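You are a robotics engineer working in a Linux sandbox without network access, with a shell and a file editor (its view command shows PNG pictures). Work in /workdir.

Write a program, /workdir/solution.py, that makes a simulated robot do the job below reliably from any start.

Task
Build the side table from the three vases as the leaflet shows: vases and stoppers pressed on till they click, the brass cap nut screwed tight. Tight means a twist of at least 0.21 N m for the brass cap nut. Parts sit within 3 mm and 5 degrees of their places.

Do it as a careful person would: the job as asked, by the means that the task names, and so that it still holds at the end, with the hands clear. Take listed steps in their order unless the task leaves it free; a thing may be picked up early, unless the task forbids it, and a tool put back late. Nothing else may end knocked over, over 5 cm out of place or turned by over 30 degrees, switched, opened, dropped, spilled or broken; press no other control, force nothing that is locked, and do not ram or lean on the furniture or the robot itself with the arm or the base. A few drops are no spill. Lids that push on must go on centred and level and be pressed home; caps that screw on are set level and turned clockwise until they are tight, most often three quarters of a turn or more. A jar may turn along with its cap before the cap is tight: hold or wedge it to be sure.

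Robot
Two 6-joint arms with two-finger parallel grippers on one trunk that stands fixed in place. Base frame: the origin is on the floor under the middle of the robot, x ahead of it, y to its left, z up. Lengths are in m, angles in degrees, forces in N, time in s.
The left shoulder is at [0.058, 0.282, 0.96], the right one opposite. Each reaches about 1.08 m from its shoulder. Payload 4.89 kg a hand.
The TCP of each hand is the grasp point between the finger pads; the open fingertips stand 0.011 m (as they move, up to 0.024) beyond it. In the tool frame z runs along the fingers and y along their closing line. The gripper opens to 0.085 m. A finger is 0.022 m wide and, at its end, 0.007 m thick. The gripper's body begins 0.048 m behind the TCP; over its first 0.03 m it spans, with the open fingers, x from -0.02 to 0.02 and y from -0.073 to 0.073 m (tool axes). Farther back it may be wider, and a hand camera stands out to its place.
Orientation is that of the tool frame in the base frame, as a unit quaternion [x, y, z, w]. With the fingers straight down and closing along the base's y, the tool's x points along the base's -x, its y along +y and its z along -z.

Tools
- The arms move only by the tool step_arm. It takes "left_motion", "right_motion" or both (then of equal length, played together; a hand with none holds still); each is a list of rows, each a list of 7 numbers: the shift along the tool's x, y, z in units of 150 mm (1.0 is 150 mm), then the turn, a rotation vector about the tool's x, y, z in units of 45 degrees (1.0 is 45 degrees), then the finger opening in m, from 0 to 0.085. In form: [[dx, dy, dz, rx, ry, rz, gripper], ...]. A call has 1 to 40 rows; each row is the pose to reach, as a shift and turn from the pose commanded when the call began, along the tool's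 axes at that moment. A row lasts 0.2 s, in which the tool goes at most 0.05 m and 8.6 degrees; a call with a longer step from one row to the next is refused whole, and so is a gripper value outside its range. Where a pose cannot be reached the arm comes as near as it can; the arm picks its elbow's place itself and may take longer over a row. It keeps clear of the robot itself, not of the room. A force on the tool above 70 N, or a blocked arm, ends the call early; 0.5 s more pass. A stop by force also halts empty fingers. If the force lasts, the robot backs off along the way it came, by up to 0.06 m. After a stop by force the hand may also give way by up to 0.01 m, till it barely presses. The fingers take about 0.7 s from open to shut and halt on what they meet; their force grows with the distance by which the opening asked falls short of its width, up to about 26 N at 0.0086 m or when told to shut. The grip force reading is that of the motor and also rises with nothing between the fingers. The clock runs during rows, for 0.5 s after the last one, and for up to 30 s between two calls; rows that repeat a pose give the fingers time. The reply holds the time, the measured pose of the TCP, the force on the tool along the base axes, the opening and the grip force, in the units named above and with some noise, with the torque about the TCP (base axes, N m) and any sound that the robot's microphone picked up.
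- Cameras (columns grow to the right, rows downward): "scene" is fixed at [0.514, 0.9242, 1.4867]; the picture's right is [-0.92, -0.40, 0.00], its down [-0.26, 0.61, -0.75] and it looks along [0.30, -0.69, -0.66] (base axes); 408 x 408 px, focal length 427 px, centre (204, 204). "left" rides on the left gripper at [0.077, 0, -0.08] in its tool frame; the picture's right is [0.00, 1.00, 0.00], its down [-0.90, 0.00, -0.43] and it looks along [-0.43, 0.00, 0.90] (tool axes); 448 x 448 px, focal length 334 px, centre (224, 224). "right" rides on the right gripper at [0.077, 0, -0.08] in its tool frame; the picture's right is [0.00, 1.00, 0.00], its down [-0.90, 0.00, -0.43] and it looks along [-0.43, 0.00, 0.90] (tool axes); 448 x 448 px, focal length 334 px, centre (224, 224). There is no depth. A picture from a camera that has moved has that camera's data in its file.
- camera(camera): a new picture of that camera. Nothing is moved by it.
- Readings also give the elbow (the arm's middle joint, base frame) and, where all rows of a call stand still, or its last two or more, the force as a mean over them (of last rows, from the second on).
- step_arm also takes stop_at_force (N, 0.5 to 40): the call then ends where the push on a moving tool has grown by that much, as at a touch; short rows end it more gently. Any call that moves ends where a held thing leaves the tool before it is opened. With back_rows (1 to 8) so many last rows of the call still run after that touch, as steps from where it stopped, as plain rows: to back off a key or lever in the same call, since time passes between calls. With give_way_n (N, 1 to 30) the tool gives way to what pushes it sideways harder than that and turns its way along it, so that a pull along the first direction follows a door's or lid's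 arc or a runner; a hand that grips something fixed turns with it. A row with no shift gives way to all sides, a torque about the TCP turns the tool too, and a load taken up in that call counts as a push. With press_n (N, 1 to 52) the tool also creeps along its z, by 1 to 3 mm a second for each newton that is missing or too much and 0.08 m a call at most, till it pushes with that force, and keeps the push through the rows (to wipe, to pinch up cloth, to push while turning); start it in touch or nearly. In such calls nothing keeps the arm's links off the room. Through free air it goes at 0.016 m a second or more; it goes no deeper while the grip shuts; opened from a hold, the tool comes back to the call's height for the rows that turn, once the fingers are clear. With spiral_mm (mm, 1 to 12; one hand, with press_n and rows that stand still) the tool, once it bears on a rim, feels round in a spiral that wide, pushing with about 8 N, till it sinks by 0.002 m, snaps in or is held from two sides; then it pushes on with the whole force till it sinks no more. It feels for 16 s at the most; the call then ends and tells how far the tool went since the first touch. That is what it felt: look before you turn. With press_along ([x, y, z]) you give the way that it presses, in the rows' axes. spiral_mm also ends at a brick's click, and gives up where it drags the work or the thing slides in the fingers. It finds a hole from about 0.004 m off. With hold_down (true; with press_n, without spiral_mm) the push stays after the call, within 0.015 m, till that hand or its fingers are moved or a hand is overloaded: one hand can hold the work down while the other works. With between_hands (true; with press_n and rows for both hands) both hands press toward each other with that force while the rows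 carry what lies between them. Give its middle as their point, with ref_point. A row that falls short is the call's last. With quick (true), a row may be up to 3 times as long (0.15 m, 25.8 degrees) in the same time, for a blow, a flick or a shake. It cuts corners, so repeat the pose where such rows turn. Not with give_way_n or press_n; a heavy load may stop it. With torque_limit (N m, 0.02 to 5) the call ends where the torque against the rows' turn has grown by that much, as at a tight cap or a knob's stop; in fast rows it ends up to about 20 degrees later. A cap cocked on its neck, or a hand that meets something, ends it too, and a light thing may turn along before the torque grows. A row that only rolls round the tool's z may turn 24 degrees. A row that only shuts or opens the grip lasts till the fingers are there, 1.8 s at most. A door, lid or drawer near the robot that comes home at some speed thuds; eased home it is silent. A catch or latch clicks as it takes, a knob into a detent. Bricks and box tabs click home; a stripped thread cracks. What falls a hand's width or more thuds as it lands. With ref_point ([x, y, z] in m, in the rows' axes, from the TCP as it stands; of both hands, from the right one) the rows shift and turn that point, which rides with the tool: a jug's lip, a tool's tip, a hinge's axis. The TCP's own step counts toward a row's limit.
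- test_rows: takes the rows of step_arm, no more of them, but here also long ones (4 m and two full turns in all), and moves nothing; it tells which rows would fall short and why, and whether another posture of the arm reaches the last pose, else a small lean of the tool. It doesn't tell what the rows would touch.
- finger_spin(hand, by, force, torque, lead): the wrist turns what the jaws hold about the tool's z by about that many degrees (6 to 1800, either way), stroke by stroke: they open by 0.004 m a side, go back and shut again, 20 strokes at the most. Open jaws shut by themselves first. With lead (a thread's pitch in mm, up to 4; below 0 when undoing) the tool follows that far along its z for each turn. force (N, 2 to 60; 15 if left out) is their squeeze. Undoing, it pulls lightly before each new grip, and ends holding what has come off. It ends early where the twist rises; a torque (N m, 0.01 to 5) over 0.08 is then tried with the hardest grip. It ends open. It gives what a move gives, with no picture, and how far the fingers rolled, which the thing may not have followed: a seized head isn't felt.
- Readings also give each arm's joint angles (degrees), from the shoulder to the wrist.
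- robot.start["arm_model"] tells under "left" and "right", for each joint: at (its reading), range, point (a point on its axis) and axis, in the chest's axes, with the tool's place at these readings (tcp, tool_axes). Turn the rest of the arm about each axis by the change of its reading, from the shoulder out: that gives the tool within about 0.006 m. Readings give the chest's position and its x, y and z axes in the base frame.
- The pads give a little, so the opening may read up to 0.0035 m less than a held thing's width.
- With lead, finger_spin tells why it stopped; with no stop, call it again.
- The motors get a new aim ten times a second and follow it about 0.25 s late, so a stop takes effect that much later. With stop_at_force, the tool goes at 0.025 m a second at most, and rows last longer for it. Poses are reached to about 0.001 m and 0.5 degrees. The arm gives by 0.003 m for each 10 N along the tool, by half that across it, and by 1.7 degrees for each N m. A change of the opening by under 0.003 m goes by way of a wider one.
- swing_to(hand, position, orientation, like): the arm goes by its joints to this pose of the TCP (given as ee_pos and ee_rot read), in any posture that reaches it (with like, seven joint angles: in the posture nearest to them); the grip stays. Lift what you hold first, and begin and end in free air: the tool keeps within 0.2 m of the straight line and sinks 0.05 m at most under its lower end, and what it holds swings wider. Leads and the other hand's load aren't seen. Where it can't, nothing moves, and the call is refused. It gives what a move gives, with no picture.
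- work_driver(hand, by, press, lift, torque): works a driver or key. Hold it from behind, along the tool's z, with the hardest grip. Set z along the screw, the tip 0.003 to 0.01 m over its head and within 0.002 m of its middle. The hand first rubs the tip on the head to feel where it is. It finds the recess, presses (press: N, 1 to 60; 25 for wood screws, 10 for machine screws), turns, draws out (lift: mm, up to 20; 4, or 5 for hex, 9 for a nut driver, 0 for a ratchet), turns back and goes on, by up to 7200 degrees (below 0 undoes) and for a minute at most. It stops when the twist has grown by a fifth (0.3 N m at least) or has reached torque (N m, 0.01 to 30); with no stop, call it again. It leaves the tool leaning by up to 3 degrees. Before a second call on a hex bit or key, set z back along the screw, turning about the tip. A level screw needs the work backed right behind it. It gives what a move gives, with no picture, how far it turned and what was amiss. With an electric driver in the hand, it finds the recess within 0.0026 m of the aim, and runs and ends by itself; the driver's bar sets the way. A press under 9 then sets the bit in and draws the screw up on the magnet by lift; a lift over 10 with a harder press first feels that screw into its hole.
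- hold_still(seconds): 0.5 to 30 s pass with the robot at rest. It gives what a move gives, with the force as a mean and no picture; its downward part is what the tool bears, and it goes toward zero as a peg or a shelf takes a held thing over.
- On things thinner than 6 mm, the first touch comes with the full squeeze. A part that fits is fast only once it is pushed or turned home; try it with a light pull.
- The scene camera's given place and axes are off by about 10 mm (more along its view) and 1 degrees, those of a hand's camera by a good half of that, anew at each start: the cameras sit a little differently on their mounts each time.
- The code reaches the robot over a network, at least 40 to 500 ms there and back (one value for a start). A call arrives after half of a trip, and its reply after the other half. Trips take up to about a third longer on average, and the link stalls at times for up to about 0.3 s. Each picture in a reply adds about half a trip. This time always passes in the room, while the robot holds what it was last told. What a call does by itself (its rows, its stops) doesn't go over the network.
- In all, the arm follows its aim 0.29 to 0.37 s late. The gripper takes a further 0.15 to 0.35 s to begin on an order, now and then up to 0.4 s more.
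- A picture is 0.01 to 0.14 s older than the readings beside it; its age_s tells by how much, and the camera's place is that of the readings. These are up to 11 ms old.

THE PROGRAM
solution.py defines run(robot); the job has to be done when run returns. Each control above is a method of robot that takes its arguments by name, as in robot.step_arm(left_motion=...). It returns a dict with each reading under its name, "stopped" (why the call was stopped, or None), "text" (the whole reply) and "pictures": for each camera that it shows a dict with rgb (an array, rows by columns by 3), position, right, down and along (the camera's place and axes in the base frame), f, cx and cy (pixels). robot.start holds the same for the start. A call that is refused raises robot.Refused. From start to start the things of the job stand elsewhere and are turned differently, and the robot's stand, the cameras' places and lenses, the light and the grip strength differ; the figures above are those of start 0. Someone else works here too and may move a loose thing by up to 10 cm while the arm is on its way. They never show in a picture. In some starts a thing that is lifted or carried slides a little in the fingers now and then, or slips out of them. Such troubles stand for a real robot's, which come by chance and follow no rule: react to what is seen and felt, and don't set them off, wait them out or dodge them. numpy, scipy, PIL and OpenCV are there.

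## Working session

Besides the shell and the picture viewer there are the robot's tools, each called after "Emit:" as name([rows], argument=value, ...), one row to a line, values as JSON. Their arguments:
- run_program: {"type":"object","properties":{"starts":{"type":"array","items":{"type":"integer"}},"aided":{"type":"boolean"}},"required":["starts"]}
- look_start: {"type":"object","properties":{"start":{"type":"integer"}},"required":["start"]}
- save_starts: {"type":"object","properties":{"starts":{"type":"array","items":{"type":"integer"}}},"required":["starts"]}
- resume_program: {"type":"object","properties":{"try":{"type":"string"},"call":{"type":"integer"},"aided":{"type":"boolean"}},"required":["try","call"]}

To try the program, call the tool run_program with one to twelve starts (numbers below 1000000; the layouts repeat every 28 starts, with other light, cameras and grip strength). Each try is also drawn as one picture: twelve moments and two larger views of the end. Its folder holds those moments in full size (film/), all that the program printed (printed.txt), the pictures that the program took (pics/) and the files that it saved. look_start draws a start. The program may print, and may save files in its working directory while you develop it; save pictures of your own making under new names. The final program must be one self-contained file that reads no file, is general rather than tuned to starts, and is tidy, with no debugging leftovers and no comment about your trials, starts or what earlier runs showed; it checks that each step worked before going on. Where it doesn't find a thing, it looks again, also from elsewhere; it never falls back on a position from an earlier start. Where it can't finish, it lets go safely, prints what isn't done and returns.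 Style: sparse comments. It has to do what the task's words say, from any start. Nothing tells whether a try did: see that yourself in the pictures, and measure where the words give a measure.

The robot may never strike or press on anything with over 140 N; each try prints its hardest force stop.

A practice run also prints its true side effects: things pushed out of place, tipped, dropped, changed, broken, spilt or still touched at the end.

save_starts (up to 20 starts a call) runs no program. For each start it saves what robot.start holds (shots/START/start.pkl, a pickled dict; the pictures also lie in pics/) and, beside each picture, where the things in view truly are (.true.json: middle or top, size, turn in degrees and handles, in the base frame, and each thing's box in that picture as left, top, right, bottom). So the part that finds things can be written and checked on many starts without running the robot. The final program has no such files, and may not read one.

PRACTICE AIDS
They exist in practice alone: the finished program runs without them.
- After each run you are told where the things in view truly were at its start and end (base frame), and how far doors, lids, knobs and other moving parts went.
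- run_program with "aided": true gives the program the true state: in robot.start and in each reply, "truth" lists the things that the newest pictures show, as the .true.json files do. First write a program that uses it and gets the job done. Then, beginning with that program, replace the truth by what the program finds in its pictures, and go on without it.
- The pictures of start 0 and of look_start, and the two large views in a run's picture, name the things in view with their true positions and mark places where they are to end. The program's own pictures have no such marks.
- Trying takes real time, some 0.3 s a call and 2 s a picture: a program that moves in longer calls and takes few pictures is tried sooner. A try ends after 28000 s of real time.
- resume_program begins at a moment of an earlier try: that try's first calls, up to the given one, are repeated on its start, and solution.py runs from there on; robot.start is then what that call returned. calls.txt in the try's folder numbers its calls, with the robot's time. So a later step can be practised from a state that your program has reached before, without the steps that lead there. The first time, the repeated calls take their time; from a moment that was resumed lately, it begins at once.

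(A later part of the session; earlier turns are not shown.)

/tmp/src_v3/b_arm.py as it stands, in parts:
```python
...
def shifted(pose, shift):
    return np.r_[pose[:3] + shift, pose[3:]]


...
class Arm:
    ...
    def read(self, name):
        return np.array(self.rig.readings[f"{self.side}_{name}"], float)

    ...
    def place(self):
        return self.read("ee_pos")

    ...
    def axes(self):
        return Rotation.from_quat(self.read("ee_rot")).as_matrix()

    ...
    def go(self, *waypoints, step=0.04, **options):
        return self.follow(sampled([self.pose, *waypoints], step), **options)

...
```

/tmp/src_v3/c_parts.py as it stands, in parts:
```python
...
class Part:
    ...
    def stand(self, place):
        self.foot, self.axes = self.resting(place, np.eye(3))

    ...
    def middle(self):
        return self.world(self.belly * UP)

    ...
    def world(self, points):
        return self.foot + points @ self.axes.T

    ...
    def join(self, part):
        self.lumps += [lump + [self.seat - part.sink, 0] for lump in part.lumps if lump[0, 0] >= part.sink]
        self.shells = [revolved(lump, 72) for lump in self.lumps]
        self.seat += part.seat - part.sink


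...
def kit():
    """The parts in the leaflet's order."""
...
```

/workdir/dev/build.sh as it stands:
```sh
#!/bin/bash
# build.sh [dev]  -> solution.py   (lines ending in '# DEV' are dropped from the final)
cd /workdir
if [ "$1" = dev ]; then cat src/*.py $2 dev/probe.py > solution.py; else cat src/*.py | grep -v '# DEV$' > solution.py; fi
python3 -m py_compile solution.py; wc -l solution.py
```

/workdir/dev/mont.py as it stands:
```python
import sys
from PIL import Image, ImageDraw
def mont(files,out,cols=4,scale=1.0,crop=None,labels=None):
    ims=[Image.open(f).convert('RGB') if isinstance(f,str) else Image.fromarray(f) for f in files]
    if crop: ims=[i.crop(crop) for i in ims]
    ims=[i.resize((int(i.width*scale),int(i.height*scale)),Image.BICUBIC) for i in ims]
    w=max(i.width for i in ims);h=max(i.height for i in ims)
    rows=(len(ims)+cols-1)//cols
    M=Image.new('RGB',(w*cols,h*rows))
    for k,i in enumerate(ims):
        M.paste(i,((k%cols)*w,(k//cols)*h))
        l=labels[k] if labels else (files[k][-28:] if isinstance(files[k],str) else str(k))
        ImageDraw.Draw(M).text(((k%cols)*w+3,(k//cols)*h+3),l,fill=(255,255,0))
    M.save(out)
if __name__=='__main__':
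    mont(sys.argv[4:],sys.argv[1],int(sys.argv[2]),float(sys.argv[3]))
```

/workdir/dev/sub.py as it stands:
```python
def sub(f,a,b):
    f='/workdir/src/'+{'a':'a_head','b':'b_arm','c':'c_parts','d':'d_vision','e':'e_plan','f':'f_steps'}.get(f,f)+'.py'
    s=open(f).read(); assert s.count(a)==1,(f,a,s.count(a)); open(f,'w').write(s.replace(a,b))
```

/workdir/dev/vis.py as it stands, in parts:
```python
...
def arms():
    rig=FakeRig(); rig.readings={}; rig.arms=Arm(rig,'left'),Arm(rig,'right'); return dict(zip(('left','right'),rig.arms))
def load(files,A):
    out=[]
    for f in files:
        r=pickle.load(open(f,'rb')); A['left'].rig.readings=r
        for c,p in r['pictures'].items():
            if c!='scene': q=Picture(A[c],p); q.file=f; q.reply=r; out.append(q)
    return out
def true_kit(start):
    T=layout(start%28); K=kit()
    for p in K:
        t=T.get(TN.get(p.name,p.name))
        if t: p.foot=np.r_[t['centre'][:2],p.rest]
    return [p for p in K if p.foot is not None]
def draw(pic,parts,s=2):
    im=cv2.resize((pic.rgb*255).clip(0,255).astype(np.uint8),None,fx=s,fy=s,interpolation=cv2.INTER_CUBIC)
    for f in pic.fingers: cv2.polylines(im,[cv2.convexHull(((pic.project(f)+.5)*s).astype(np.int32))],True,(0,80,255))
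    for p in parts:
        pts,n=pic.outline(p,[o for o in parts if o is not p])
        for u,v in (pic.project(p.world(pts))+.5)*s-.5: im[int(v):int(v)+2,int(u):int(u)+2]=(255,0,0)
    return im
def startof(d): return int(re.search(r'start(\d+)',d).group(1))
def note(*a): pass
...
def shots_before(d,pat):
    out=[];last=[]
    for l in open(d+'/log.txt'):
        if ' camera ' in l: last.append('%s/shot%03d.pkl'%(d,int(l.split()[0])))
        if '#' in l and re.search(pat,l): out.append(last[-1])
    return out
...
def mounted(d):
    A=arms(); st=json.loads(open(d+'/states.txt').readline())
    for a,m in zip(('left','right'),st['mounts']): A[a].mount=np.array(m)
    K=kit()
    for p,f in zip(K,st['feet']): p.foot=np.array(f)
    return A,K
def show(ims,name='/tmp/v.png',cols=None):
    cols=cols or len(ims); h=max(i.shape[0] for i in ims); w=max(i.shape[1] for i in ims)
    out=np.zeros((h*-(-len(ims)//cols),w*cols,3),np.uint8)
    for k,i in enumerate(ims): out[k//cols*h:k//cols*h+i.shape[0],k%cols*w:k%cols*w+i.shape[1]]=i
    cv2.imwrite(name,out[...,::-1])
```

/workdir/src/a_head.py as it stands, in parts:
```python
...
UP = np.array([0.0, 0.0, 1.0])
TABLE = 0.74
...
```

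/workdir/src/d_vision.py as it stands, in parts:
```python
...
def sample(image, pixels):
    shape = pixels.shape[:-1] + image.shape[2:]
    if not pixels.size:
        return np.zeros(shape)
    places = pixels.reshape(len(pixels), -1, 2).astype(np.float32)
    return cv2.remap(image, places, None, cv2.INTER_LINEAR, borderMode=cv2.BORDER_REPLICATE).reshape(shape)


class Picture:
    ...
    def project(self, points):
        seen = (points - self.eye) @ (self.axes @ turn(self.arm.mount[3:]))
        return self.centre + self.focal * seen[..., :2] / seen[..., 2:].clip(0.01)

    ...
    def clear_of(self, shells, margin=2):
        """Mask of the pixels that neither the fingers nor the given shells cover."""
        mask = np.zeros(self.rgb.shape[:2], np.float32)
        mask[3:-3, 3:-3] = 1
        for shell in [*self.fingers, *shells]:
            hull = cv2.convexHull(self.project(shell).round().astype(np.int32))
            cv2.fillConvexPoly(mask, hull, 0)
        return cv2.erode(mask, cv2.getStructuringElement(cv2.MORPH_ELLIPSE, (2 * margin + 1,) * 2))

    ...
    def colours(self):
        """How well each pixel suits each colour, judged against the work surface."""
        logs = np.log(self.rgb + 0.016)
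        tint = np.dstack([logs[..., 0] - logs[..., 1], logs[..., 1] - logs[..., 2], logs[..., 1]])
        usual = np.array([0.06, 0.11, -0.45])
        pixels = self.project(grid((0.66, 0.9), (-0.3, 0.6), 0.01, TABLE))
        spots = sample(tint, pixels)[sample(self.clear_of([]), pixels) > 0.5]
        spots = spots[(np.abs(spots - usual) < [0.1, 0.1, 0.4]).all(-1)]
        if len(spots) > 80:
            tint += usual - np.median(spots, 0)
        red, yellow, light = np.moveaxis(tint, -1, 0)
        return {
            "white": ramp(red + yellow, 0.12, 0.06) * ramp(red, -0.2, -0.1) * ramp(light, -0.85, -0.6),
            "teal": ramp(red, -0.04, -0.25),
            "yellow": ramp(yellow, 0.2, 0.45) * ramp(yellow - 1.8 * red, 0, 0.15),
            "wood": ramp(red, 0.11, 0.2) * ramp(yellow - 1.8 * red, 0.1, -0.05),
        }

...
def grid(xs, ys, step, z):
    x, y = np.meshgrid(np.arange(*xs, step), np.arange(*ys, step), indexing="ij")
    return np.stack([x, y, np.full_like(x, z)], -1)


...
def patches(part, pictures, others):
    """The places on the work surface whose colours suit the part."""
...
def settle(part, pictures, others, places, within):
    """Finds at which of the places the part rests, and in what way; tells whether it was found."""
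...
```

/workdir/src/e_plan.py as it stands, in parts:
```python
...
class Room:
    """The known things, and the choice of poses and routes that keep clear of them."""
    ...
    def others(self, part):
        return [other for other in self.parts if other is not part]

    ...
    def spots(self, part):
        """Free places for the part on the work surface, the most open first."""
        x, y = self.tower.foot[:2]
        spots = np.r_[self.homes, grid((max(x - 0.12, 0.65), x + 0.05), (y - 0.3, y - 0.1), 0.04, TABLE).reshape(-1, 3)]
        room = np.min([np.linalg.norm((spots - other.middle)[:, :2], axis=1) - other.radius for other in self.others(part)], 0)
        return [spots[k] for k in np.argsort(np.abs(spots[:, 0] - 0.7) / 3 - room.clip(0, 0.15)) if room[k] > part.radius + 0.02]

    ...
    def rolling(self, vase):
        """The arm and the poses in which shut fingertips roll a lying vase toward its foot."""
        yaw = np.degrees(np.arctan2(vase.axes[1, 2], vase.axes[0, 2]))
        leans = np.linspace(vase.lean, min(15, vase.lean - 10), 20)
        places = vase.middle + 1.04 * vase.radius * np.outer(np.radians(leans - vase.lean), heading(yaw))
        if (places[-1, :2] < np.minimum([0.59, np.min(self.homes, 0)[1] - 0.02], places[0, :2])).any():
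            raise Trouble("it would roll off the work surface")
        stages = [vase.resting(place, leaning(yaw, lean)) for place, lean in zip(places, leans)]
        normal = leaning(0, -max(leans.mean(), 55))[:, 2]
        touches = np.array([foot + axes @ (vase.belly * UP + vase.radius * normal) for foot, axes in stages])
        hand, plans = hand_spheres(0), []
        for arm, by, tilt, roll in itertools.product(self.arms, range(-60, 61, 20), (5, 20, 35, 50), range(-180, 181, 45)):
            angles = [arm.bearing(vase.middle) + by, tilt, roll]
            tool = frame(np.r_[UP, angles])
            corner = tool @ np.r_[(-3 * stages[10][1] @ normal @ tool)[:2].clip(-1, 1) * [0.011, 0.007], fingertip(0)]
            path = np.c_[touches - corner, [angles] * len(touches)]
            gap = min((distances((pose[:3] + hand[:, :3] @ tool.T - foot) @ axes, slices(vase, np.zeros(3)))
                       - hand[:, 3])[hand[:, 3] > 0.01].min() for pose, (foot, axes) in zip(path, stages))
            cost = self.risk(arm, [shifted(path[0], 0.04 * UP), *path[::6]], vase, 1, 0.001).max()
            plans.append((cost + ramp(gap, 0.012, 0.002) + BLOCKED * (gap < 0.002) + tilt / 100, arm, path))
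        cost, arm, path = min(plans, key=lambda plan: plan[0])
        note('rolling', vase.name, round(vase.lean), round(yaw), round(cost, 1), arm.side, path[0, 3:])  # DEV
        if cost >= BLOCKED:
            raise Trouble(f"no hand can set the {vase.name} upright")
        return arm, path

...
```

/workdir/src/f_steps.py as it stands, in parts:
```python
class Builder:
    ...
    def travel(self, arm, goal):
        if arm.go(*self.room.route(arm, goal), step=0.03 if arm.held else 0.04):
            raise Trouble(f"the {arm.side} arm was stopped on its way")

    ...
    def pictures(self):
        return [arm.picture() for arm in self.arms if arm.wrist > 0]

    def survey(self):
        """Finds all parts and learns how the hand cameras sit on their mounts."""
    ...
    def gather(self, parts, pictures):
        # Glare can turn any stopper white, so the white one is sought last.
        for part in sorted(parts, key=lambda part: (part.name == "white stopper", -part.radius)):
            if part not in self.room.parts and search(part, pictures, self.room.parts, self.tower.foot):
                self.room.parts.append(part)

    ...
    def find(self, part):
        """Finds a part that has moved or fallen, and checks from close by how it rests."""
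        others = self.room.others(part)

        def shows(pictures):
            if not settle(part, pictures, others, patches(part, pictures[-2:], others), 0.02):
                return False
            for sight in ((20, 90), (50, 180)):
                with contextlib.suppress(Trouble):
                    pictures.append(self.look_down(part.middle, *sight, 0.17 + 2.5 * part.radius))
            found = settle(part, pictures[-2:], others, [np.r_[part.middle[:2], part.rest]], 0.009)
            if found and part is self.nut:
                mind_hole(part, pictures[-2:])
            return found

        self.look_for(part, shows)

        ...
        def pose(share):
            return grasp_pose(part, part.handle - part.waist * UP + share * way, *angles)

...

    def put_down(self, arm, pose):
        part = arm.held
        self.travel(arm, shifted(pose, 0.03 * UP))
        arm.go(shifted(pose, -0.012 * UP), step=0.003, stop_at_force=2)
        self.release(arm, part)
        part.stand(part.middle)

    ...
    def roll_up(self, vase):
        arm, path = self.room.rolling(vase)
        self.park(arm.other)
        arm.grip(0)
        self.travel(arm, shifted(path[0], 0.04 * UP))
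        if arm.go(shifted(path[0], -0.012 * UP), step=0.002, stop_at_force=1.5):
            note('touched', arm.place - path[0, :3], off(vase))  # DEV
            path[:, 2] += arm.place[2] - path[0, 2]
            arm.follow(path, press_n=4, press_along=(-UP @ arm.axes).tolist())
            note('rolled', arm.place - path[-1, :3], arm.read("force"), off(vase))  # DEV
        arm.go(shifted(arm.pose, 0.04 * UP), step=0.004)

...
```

```bash
cd /workdir && cat > /tmp/tint.py <<'E'
exec(open('/workdir/dev/vis.py').read())
# table tint statistics over many runs
for d in sorted(glob.glob('/workdir/runs/03[2-4]_start*')+glob.glob('/workdir/runs/026_start*')):
    try: A,K=mounted(d)
    except Exception as e: continue
    fs=sorted(glob.glob(d+'/shot*.pkl'))[::4][:30]
    out={'left':[],'right':[]}
    for q in load(fs,A):
        logs=np.log(q.rgb+0.016); tint=np.dstack([logs[...,0]-logs[...,1],logs[...,1]-logs[...,2],logs[...,1]])
        px=q.project(grid((0.66,0.9),(-0.3,0.6),0.01,TABLE))
        m=sample(q.clear_of([p.world(s) for p in K for s in p.shells]),px)>0.5
        if m.sum()>80: out[q.arm.side].append(np.median(sample(tint,px)[m],0))
    print(d[-12:],*[(np.percentile(out[s],5,0).round(2),np.median(out[s],0).round(2),np.percentile(out[s],95,0).round(2)) for s in ('right',)],np.median(out['left'],0).round(2))
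E
python3 /tmp/tint.py | sed 's/array//g; s/[(),]//g; s/  */ /g'
```

```text
s/026_start0 [ 0.07 0.08 -0.69] dtype=float32 [ 0.07 0.08 -0.49] dtype=float32 [ 0.08 0.09 -0.31] dtype=float32 [ 0.06 0.1 -0.69]
/026_start17 [ 0.01 0.1 -0.63] dtype=float32 [ 0.01 0.11 -0.51] dtype=float32 [ 0.11 0.18 -0.46] dtype=float32 [ 0.03 0.13 -0.6 ]
/026_start18 [ 0.1 0.11 -0.81] dtype=float32 [ 0.11 0.12 -0.64] dtype=float32 [ 0.11 0.13 -0.53] dtype=float32 [ 0.09 0.12 -0.7 ]
/026_start19 [ 0.06 0.13 -0.83] dtype=float32 [ 0.06 0.14 -0.73] dtype=float32 [ 0.08 0.15 -0.59] dtype=float32 [ 0.06 0.15 -0.83]
/026_start20 [ 0.02 0.12 -0.79] dtype=float32 [ 0.02 0.13 -0.5 ] dtype=float32 [ 0.11 0.2 -0.42] dtype=float32 [ 0.05 0.14 -0.57]
/026_start21 [ 0.12 0.17 -0.7 ] dtype=float32 [ 0.12 0.18 -0.59] dtype=float32 [ 0.13 0.18 -0.54] dtype=float32 [ 0.08 0.17 -0.7 ]
/026_start22 [ 0.1 0.16 -0.56] dtype=float32 [ 0.1 0.16 -0.34] dtype=float32 [ 0.12 0.18 -0.22] dtype=float32 [ 0.06 0.14 -0.37]
/026_start23 [ 0.1 0.13 -0.63] dtype=float32 [ 0.11 0.14 -0.38] dtype=float32 [ 0.2 0.22 -0.3 ] dtype=float32 [ 0.13 0.2 -0.57]
/026_start24 [-0.01 0.04 -0.72] dtype=float32 [ 0.02 0.08 -0.6 ] dtype=float32 [ 0.04 0.09 -0.48] dtype=float32 [ 0.05 0.1 -0.62]
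/026_start25 [ 0.05 0.12 -0.42] dtype=float32 [ 0.05 0.13 -0.29] dtype=float32 [ 0.25 0.29 -0.17] dtype=float32 [ 0.08 0.15 -0.53]
/026_start26 [-0.05 0.04 -0.82] dtype=float32 [-0.04 0.05 -0.71] dtype=float32 [ 0.03 0.09 -0.62] dtype=float32 [ 0.03 0.11 -0.78]
/026_start27 [ 0.05 0.1 -0.7 ] dtype=float32 [ 0.07 0.11 -0.36] dtype=float32 [ 0.13 0.17 -0.28] dtype=float32 [ 0.04 0.13 -0.53]
/032_start10 [-0.01 0.02 -0.4 ] dtype=float32 [ 0. 0.04 -0.24] dtype=float32 [ 0.02 0.05 -0.12] dtype=float32 [ 0.1 0.1 -0.57]
032_start208 [ 0.02 0.08 -0.57] dtype=float32 [ 0.02 0.09 -0.47] dtype=float32 [ 0.13 0.27 -0.37] dtype=float32 [ 0.07 0.12 -0.68]
/032_start21 [ 0.12 0.17 -0.74] dtype=float32 [ 0.12 0.18 -0.63] dtype=float32 [ 0.14 0.18 -0.47] dtype=float32 [ 0.08 0.17 -0.73]
032_start211 [ 0.04 0.11 -0.62] dtype=float32 [ 0.05 0.11 -0.52] dtype=float32 [ 0.07 0.14 -0.4 ] dtype=float32 [ 0.05 0.12 -0.68]
032_start212 [ 0. 0.07 -1.04] dtype=float32 [ 0.01 0.08 -0.61] dtype=float32 [ 0.22 0.23 -0.46] dtype=float32 [-0.05 0.06 -0.74]
032_start213 [ 0.07 0.15 -0.77] dtype=float32 [ 0.07 0.16 -0.63] dtype=float32 [ 0.09 0.16 -0.51] dtype=float32 [ 0.05 0.14 -0.56]
032_start214 [ 0.1 0.16 -0.86] dtype=float32 [ 0.1 0.17 -0.71] dtype=float32 [ 0.11 0.18 -0.56] dtype=float32 [ 0.08 0.15 -0.67]
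032_start215 [ 0.06 0.14 -0.72] dtype=float32 [ 0.06 0.15 -0.52] dtype=float32 [ 0.08 0.16 -0.43] dtype=float32 [ 0.08 0.16 -0.61]
032_start216 [ 0.06 0.12 -0.63] dtype=float32 [ 0.06 0.12 -0.52] dtype=float32 [ 0.07 0.13 -0.48] dtype=float32 [ 0.05 0.14 -0.63]
032_start217 [ 0.07 0.12 -0.64] dtype=float32 [ 0.07 0.14 -0.53] dtype=float32 [ 0.08 0.14 -0.49] dtype=float32 [ 0.05 0.13 -0.65]
032_start218 [ 0.11 0.16 -0.5 ] dtype=float32 [ 0.11 0.17 -0.35] dtype=float32 [ 0.14 0.19 -0.27] dtype=float32 [ 0.13 0.18 -0.47]
032_start219 [-0. 0.08 -0.55] dtype=float32 [ 0.01 0.1 -0.42] dtype=float32 [ 0.21 0.24 -0.31] dtype=float32 [ 0.03 0.12 -0.58]
033_start220 [ 0.04 0.08 -0.44] dtype=float32 [ 0.04 0.09 -0.34] dtype=float32 [ 0.04 0.09 -0.21] dtype=float32 [ 0.07 0.09 -0.45]
033_start221 [ 0.05 0.13 -0.65] dtype=float32 [ 0.05 0.13 -0.55] dtype=float32 [ 0.06 0.14 -0.44] dtype=float32 [ 0.07 0.15 -0.62]
033_start222 [ 0.03 0.09 -0.57] dtype=float32 [ 0.03 0.1 -0.43] dtype=float32 [ 0.04 0.11 -0.39] dtype=float32 [-0.01 0.08 -0.52]
033_start223 [ 0.11 0.12 -0.69] dtype=float32 [ 0.11 0.13 -0.58] dtype=float32 [ 0.12 0.14 -0.48] dtype=float32 [ 0.03 0.11 -0.76]
033_start224 [ 0.04 0.1 -0.62] dtype=float32 [ 0.05 0.1 -0.4 ] dtype=float32 [ 0.05 0.1 -0.26] dtype=float32 [ 0.07 0.14 -0.48]
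033_start225 [ 0.06 0.13 -0.52] dtype=float32 [ 0.06 0.14 -0.44] dtype=float32 [ 0.08 0.14 -0.34] dtype=float32 [ 0.07 0.13 -0.67]
033_start226 [ 0.09 0.14 -0.64] dtype=float32 [ 0.09 0.16 -0.5 ] dtype=float32 [ 0.11 0.16 -0.37] dtype=float32 [ 0.07 0.14 -0.7 ]
033_start227 [ 0.05 0.12 -0.77] dtype=float32 [ 0.06 0.13 -0.66] dtype=float32 [ 0.06 0.14 -0.57] dtype=float32 [ 0.03 0.16 -0.72]
033_start228 [ 0.08 0.13 -0.6 ] dtype=float32 [ 0.08 0.13 -0.53] dtype=float32 [ 0.08 0.14 -0.45] dtype=float32 [ 0.07 0.15 -0.66]
033_start229 [ 0.05 0.1 -0.38] dtype=float32 [ 0.06 0.11 -0.31] dtype=float32 [ 0.07 0.12 -0.2 ] dtype=float32 [ 0.04 0.13 -0.4 ]
033_start230 [ 0.06 0.1 -0.53] dtype=float32 [ 0.06 0.11 -0.45] dtype=float32 [ 0.07 0.12 -0.38] dtype=float32 [ 0.01 0.1 -0.55]
033_start231 [ 0.01 0.12 -0.65] dtype=float32 [ 0.01 0.13 -0.4 ] dtype=float32 [ 0.03 0.15 -0.28] dtype=float32 [ 0.02 0.12 -0.59]
034_start220 [ 0.03 0.07 -0.44] dtype=float32 [ 0.03 0.08 -0.37] dtype=float32 [ 0.04 0.09 -0.27] dtype=float32 [ 0.07 0.09 -0.45]
034_start221 [ 0.05 0.12 -0.65] dtype=float32 [ 0.05 0.12 -0.49] dtype=float32 [ 0.06 0.14 -0.39] dtype=float32 [ 0.07 0.15 -0.68]
034_start224 [ 0.04 0.1 -0.54] dtype=float32 [ 0.05 0.1 -0.42] dtype=float32 [ 0.06 0.11 -0.28] dtype=float32 [ 0.06 0.14 -0.53]
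034_start228 [ 0.07 0.12 -0.6 ] dtype=float32 [ 0.08 0.13 -0.54] dtype=float32 [ 0.09 0.14 -0.42] dtype=float32 [ 0.07 0.15 -0.72]
034_start232 [-0.04 -0.02 -0.5 ] dtype=float32 [-0.04 -0.01 -0.38] dtype=float32 [-0.03 -0. -0.22] dtype=float32 [ 0.02 0.04 -0.51]
034_start233 [ 0.09 0.13 -0.76] dtype=float32 [ 0.09 0.14 -0.52] dtype=float32 [ 0.14 0.17 -0.44] dtype=float32 [ 0.06 0.16 -0.53]
034_start234 [ 0.04 0.15 -0.67] dtype=float32 [ 0.05 0.16 -0.54] dtype=float32 [ 0.06 0.16 -0.47] dtype=float32 [ 0.04 0.16 -0.74]
034_start235 [ 0.05 0.11 -0.38] dtype=float32 [ 0.06 0.12 -0.28] dtype=float32 [ 0.06 0.12 -0.21] dtype=float32 [ 0.04 0.1 -0.52]
034_start236 [ 0.08 0.12 -0.57] dtype=float32 [ 0.09 0.13 -0.36] dtype=float32 [ 0.29 0.28 -0.28] dtype=float32 [ 0.11 0.15 -0.51]
034_start237 [ 0.05 0.08 -0.56] dtype=float32 [ 0.05 0.09 -0.39] dtype=float32 [ 0.07 0.1 -0.23] dtype=float32 [ 0.1 0.13 -0.62]
034_start238 [ 0.01 0.11 -0.7 ] dtype=float32 [ 0.02 0.12 -0.53] dtype=float32 [ 0.08 0.16 -0.37] dtype=float32 [ 0.06 0.14 -0.68]
034_start239 [ 0.05 0.11 -0.46] dtype=float32 [ 0.06 0.12 -0.34] dtype=float32 [ 0.07 0.12 -0.2 ] dtype=float32 [ 0.11 0.16 -0.57]
```

```bash
cd /workdir && cat > /tmp/a.py <<'E'
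exec(open('/workdir/dev/vis.py').read())
d='/workdir/runs/034_start234'
A,K=mounted(d)
fs=shots_before(d,'spot yellow stopper 0.0')
g=shots_before(d,'found yellow stopper')
P=load([fs[0],g[0]],A)
d='/workdir/runs/034_start235'
A2,K2=mounted(d)
P+=load(shots_before(d,'found white')[:1],A2)
show([draw(q,[],1) for q in P])
print([ (t['name'],t['centre']) for t in P[0].reply['truth']], P[0].reply['right_ee_pos'])
print([ (t['name'],t['centre']) for t in P[1].reply['truth']])
E
python3 /tmp/a.py
```

```text
[('round table base', [0.755, 0.122, 0.763]), ('oak table top', [0.75, 0.4, 0.796]), ('white vase', [0.755, 0.122, 0.834]), ('white stopper', [0.755, 0.122, 0.908]), ('teal vase', [0.755, 0.122, 0.971]), ('teal stopper', [0.755, 0.122, 1.037]), ('yellow vase', [0.755, 0.122, 1.094]), ('yellow stopper', [0.666, -0.1, 0.763]), ('brass cap nut', [0.648, -0.222, 0.748]), ('leaflet', [0.974, 0.231, 0.887])] [0.6832, -0.0737, 0.834]
[('round table base', [0.755, 0.122, 0.763]), ('oak table top', [0.75, 0.4, 0.796]), ('white vase', [0.755, 0.122, 0.834]), ('white stopper', [0.755, 0.122, 0.908]), ('teal vase', [0.755, 0.122, 0.971]), ('teal stopper', [0.755, 0.122, 1.037]), ('yellow vase', [0.755, 0.122, 1.094]), ('yellow stopper', [0.666, -0.1, 0.763]), ('brass cap nut', [0.648, -0.222, 0.748])]
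```

View /tmp/v.png

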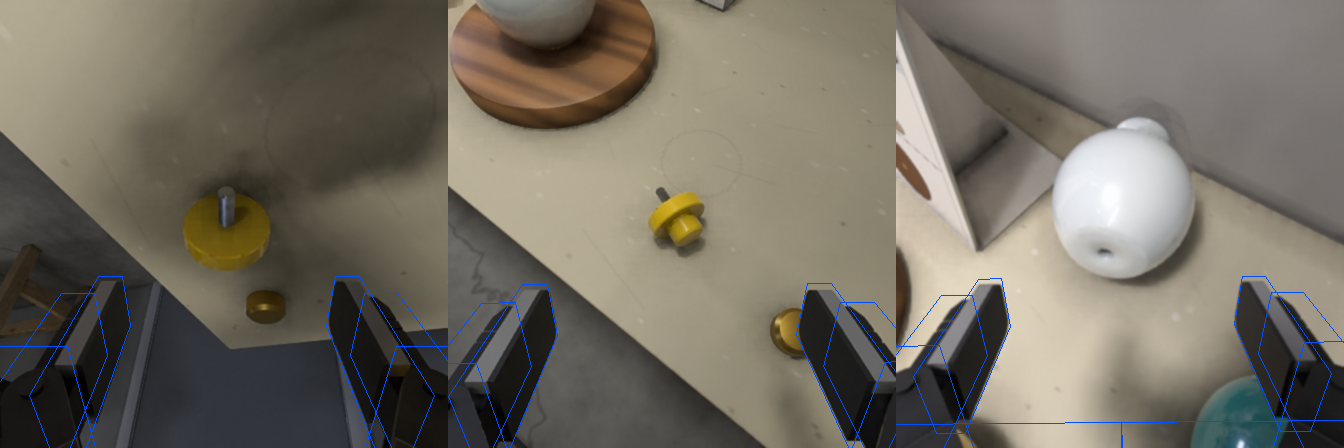

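```bash
cd /workdir && cat > /tmp/a.py <<'E'
exec(open('/workdir/dev/vis.py').read())
d='/workdir/runs/034_start234'
A,K=mounted(d)
fs=shots_before(d,'spot yellow stopper 0.0')
q=load([fs[0]],A)[0]
for p in K[1:6]: K[0].join(p)
for s in K[0].shells:
    w=K[0].world(s); z=(w-q.eye)@q.axes[:,2]
    print(round(q.clear_of([w]).mean(),2), z.min().round(3), z.max().round(3), np.linalg.norm(w.mean(0)-q.eye).round(3))
E
python3 /tmp/a.py
```

```text
0.8 -0.084 0.088 0.164
0.8 -0.022 -0.005 0.145
0.8 -0.099 0.014 0.123
0.8 -0.115 -0.072 0.109
0.8 -0.109 -0.081 0.109
0.8 -0.124 -0.073 0.111
0.8 -0.124 -0.08 0.112
0.8 -0.117 -0.099 0.117
0.0 -0.183 -0.083 0.133
0.8 -0.198 -0.159 0.184
0.8 -0.192 -0.167 0.187
0.8 -0.207 -0.161 0.191
0.8 -0.206 -0.168 0.196
0.8 -0.202 -0.184 0.206
0.8 -0.258 -0.17 0.23
0.8 -0.271 -0.237 0.286
0.8 -0.266 -0.244 0.289
```

```bash
cd /workdir && cp -r src /tmp/src_v4 && cat > /tmp/e.py <<'E'
exec(open('dev/sub.py').read())
sub('d','''            hull = cv2.convexHull(self.project(shell).round().astype(np.int32))
            cv2.fillConvexPoly(mask, hull, 0)
''','''            ahead = shell[(shell - self.eye) @ self.axes[:, 2] > 0.01]
            if len(ahead):
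                cv2.fillConvexPoly(mask, cv2.convexHull(self.project(ahead).round().astype(np.int32)), 0)
''')
sub('d','''        usual = np.array([0.06, 0.11, -0.45])
''','')
sub('d','''        spots = spots[(np.abs(spots - usual) < [0.1, 0.1, 0.4]).all(-1)]
        if len(spots) > 80:
            tint += usual - np.median(spots, 0)
''','''        spots = spots[((spots > [-0.15, -0.12, -1.05]) & (spots < [0.17, 0.23, -0.05])).all(-1)]
        if len(spots) > 80:
            warmth = spots[:, :2].sum(1)
            tint += SURFACE_TINT - np.median(spots[np.abs(warmth - np.sort(warmth)[len(spots) // 3]) < 0.05], 0)
''')
sub('a','''GAZE = ''','''SURFACE_TINT = np.array([0.06, 0.11, -0.45])
GAZE = ''')
sub('f','''    def put_down(self, arm, pose):
        part = arm.held
        self.travel(arm, shifted(pose, 0.03 * UP))
        arm.go(shifted(pose, -0.012 * UP), step=0.003, stop_at_force=2)
''','''    def touch_down(self, arm, pose):
        """Comes down until the hand or its load touches, at about this pose."""
        self.travel(arm, shifted(pose, 0.03 * UP))
        for force in (1.7, 2.5, 4):
            if arm.place[2] > pose[2] + 0.004:
                arm.go(shifted(pose, -0.012 * UP), step=0.0025, stop_at_force=force)

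    def put_down(self, arm, pose):
        part = arm.held
        self.touch_down(arm, pose)
''')
sub('f','''        self.travel(arm, shifted(path[0], 0.04 * UP))
        if arm.go(shifted(path[0], -0.012 * UP), step=0.002, stop_at_force=1.5):
            note('touched', arm.place - path[0, :3], off(vase))  # DEV
''','''        self.touch_down(arm, path[0])
        note('touched', arm.place - path[0, :3], off(vase))  # DEV
        if arm.place[2] > path[0, 2] - 0.009:
''')
sub('f','''        others = self.room.others(part)

        def shows(pictures):
            if not settle(part, pictures, others, patches(part, pictures[-2:], others), 0.02):
''','''        others, last = self.room.others(part), np.r_[part.middle[:2], part.rest]

        def shows(pictures):
            if not settle(part, pictures, others, patches(part, pictures[-2:], others) or [last], 0.02):
''')
E
python3 /tmp/e.py
cat > dev/survey.py <<'E'
# offline replay of the survey's search: python3 dev/survey.py 'glob'
import os; os.environ['OMP_NUM_THREADS']='1'; os.environ['OPENBLAS_NUM_THREADS']='1'
exec(open('/workdir/dev/vis.py').read())
cv2.setNumThreads(1)
def one(d):
    cams=[]
    for l in open(d+'/log.txt'):
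        if ' camera ' in l: cams.append(int(l.split()[0]))
        if 'calibrated' in l: break
    A=arms(); P=load(['%s/shot%03d.pkl'%(d,n) for n in cams],A)
    b=Builder.__new__(Builder); b.kit=kit(); b.tower,*_,b.top,b.nut=b.kit; b.room=Room(list(A.values()),b.tower)
    b.tower.stand([.8,.2]); b.gather([b.top,b.tower],P[:4]); b.gather(b.kit,P[:12])
    T=true_kit(startof(d))
    return d[-12:],[round(float(np.linalg.norm(p.foot-t.foot))*1000) if p in b.room.parts else 'X' for p,t in zip(b.kit,T)]
if __name__=='__main__':
    from multiprocessing import Pool
    ds=[d for g in sys.argv[1:] for d in sorted(glob.glob('/workdir/runs/'+g)) if os.path.exists(d+'/states.txt')]
    for r in Pool(2).imap(one,ds): print(*r,flush=True)
E
time python3 dev/survey.py '034*' '032*' '026*' '033_start22[2356789]' '033_start23*' > /tmp/surv.txt; cat /tmp/surv.txt | tr -d ',' | paste - - 
```

```text
Still running in the background as job /tmp/bash_jobs.1000/069b21eb020b (pid 8823).
```

```bash
cat /tmp/bash_jobs.1000/069b21eb020b/stdout /tmp/bash_jobs.1000/069b21eb020b/stderr
```

```text
034_start220 [6 10 10 3 10 3 10 7 10]	034_start221 [9 10 11 18 15 18 17 9 16]
034_start224 [7 3 4 4 4 4 3 7 3]	034_start228 [2 5 4 2 3 4 3 3 3]
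034_start232 [4 2 9 7 7 5 5 7 10]	034_start233 [1 3 6 3 6 6 5 2 6]
034_start234 [2 2 2 2 1 1 2 17 2]	034_start235 [7 3 2 4 3 7 2 9 3]
034_start236 [3 3 6 4 5 8 6 3 8]	034_start237 [2 4 5 4 5 2 2 2 4]
034_start238 [8 3 4 4 3 8 7 7 4]	034_start239 [9 6 6 8 6 5 13 9 7]
/032_start10 [8 5 4 5 3 3 2 10 2]	032_start208 [9 2 5 7 5 15 10 6 3]
/032_start21 [3 8 7 6 10 3 8 3 6]	032_start211 [2 7 6 5 7 6 5 3 6]
032_start212 [9 13 2 6 5 5 5 8 5]	032_start213 [6 6 5 5 2 2 6 8 2]
032_start214 [5 8 5 9 6 9 3 9 2]	032_start215 [10 2 0 2 1 2 2 11 9]
032_start216 [4 6 7 4 6 6 7 4 5]	032_start217 [6 4 9 5 6 7 5 15 7]
032_start218 [2 3 5 5 5 8 4 2 6]	032_start219 [12 6 4 5 4 6 7 12 7]
s/026_start0 [10 2 4 1 4 4 3 8 7]	/026_start17 [2 12 10 14 9 2 12 3 9]
/026_start18 [10 8 6 8 5 6 6 10 6]	/026_start19 [1 8 4 5 2 7 4 7 6]
/026_start20 [7 8 7 7 11 9 4 6 10]	/026_start21 [4 8 5 14 10 3 8 3 6]
/026_start22 [10 12 17 18 14 20 15 9 17]	/026_start23 [0 1 5 5 6 7 6 1 3]
/026_start24 [12 14 3 2 2 2 4 11 4]	/026_start25 [3 10 11 8 10 5 11 5 9]
/026_start26 [6 5 6 3 5 6 8 7 7]	/026_start27 [4 5 3 6 2 5 4 5 3]
033_start222 [2 4 3 5 3 4 3 4 2]	033_start223 [10 3 1 4 1 4 3 11 2]
033_start225 [4 2 2 8 6 14 12 4 9]	033_start226 [8 4 5 5 5 6 3 7 4]
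033_start227 [4 3 1 2 2 4 3 4 4]	033_start228 [2 5 4 2 3 4 3 3 3]
033_start229 [6 7 2 3 3 6 8 7 3]	033_start230 [9 9 6 4 9 9 7 10 7]
033_start231 [10 10 11 11 12 10 11 4 11]	

real	12m26.505s
user	23m41.496s
sys	0m28.003s
```

```bash
cd /workdir && cat > /tmp/e.py <<'E'
exec(open('dev/sub.py').read())
sub('e','[shifted(path[0], 0.04 * UP), *path[::6]]','[shifted(path[0], 0.03 * UP), *path[::6]]')
E
python3 /tmp/e.py; dev/build.sh dev; cat dev/slips.py dev/tw.py
```

```text
1519 solution.py
import re,sys,glob
for d in sorted(glob.glob('/workdir/runs/'+sys.argv[1]+'*')):
    L=open(d+'/log.txt').read().split('\n')
    for i,l in enumerate(L):
        if 'TROUBLE it slipped' in l:
            print('==',d[-7:])
            calls=[x for x in L[max(0,i-12):i] if re.match(r'\d',x) and 'camera' not in x][-3:]
            for x in calls:
                m=re.match(r"(\d+) ([\d.]+) \w+ \{'\w+': (\d+).*?\} (\[.*?\]) F (\[.*?\]) T .*? w ([-\d.e]+) (.{0,18})(.*)",x)
                if m: print('  ',*m.groups()[:7], re.findall('thud|crack|snap',x))
            for x in L[i+1:]:
                if re.search('# (found|rolling|righting|TROUBLE|on tower)',x): print('  ',re.sub(r'\s+',' ',x)[:110])
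                if '# plan' in x or 'TROUBLE' in x: break
import re,sys,glob
for d in sorted(glob.glob('/workdir/runs/'+sys.argv[1]+'*')):
    out=[];on=False;last=None
    for l in open(d+'/log.txt'):
        if '# pull' in l: on=True
        if not on: continue
        if 'torque grew' in l: out.append('|STOP')
        m=re.search(r'# twist ([-\d.e]+).*, ([-\d.]+)\)',l)
        if m:
            y=int(float(m.group(2)))
            out.append(('[%d]'%y if y!=last else '')+'%d'%round(100*float(m.group(1)))); last=y
    print(d[-7:],' '.join(out)[:int(sys.argv[2]) if len(sys.argv)>2 else 1500])
```

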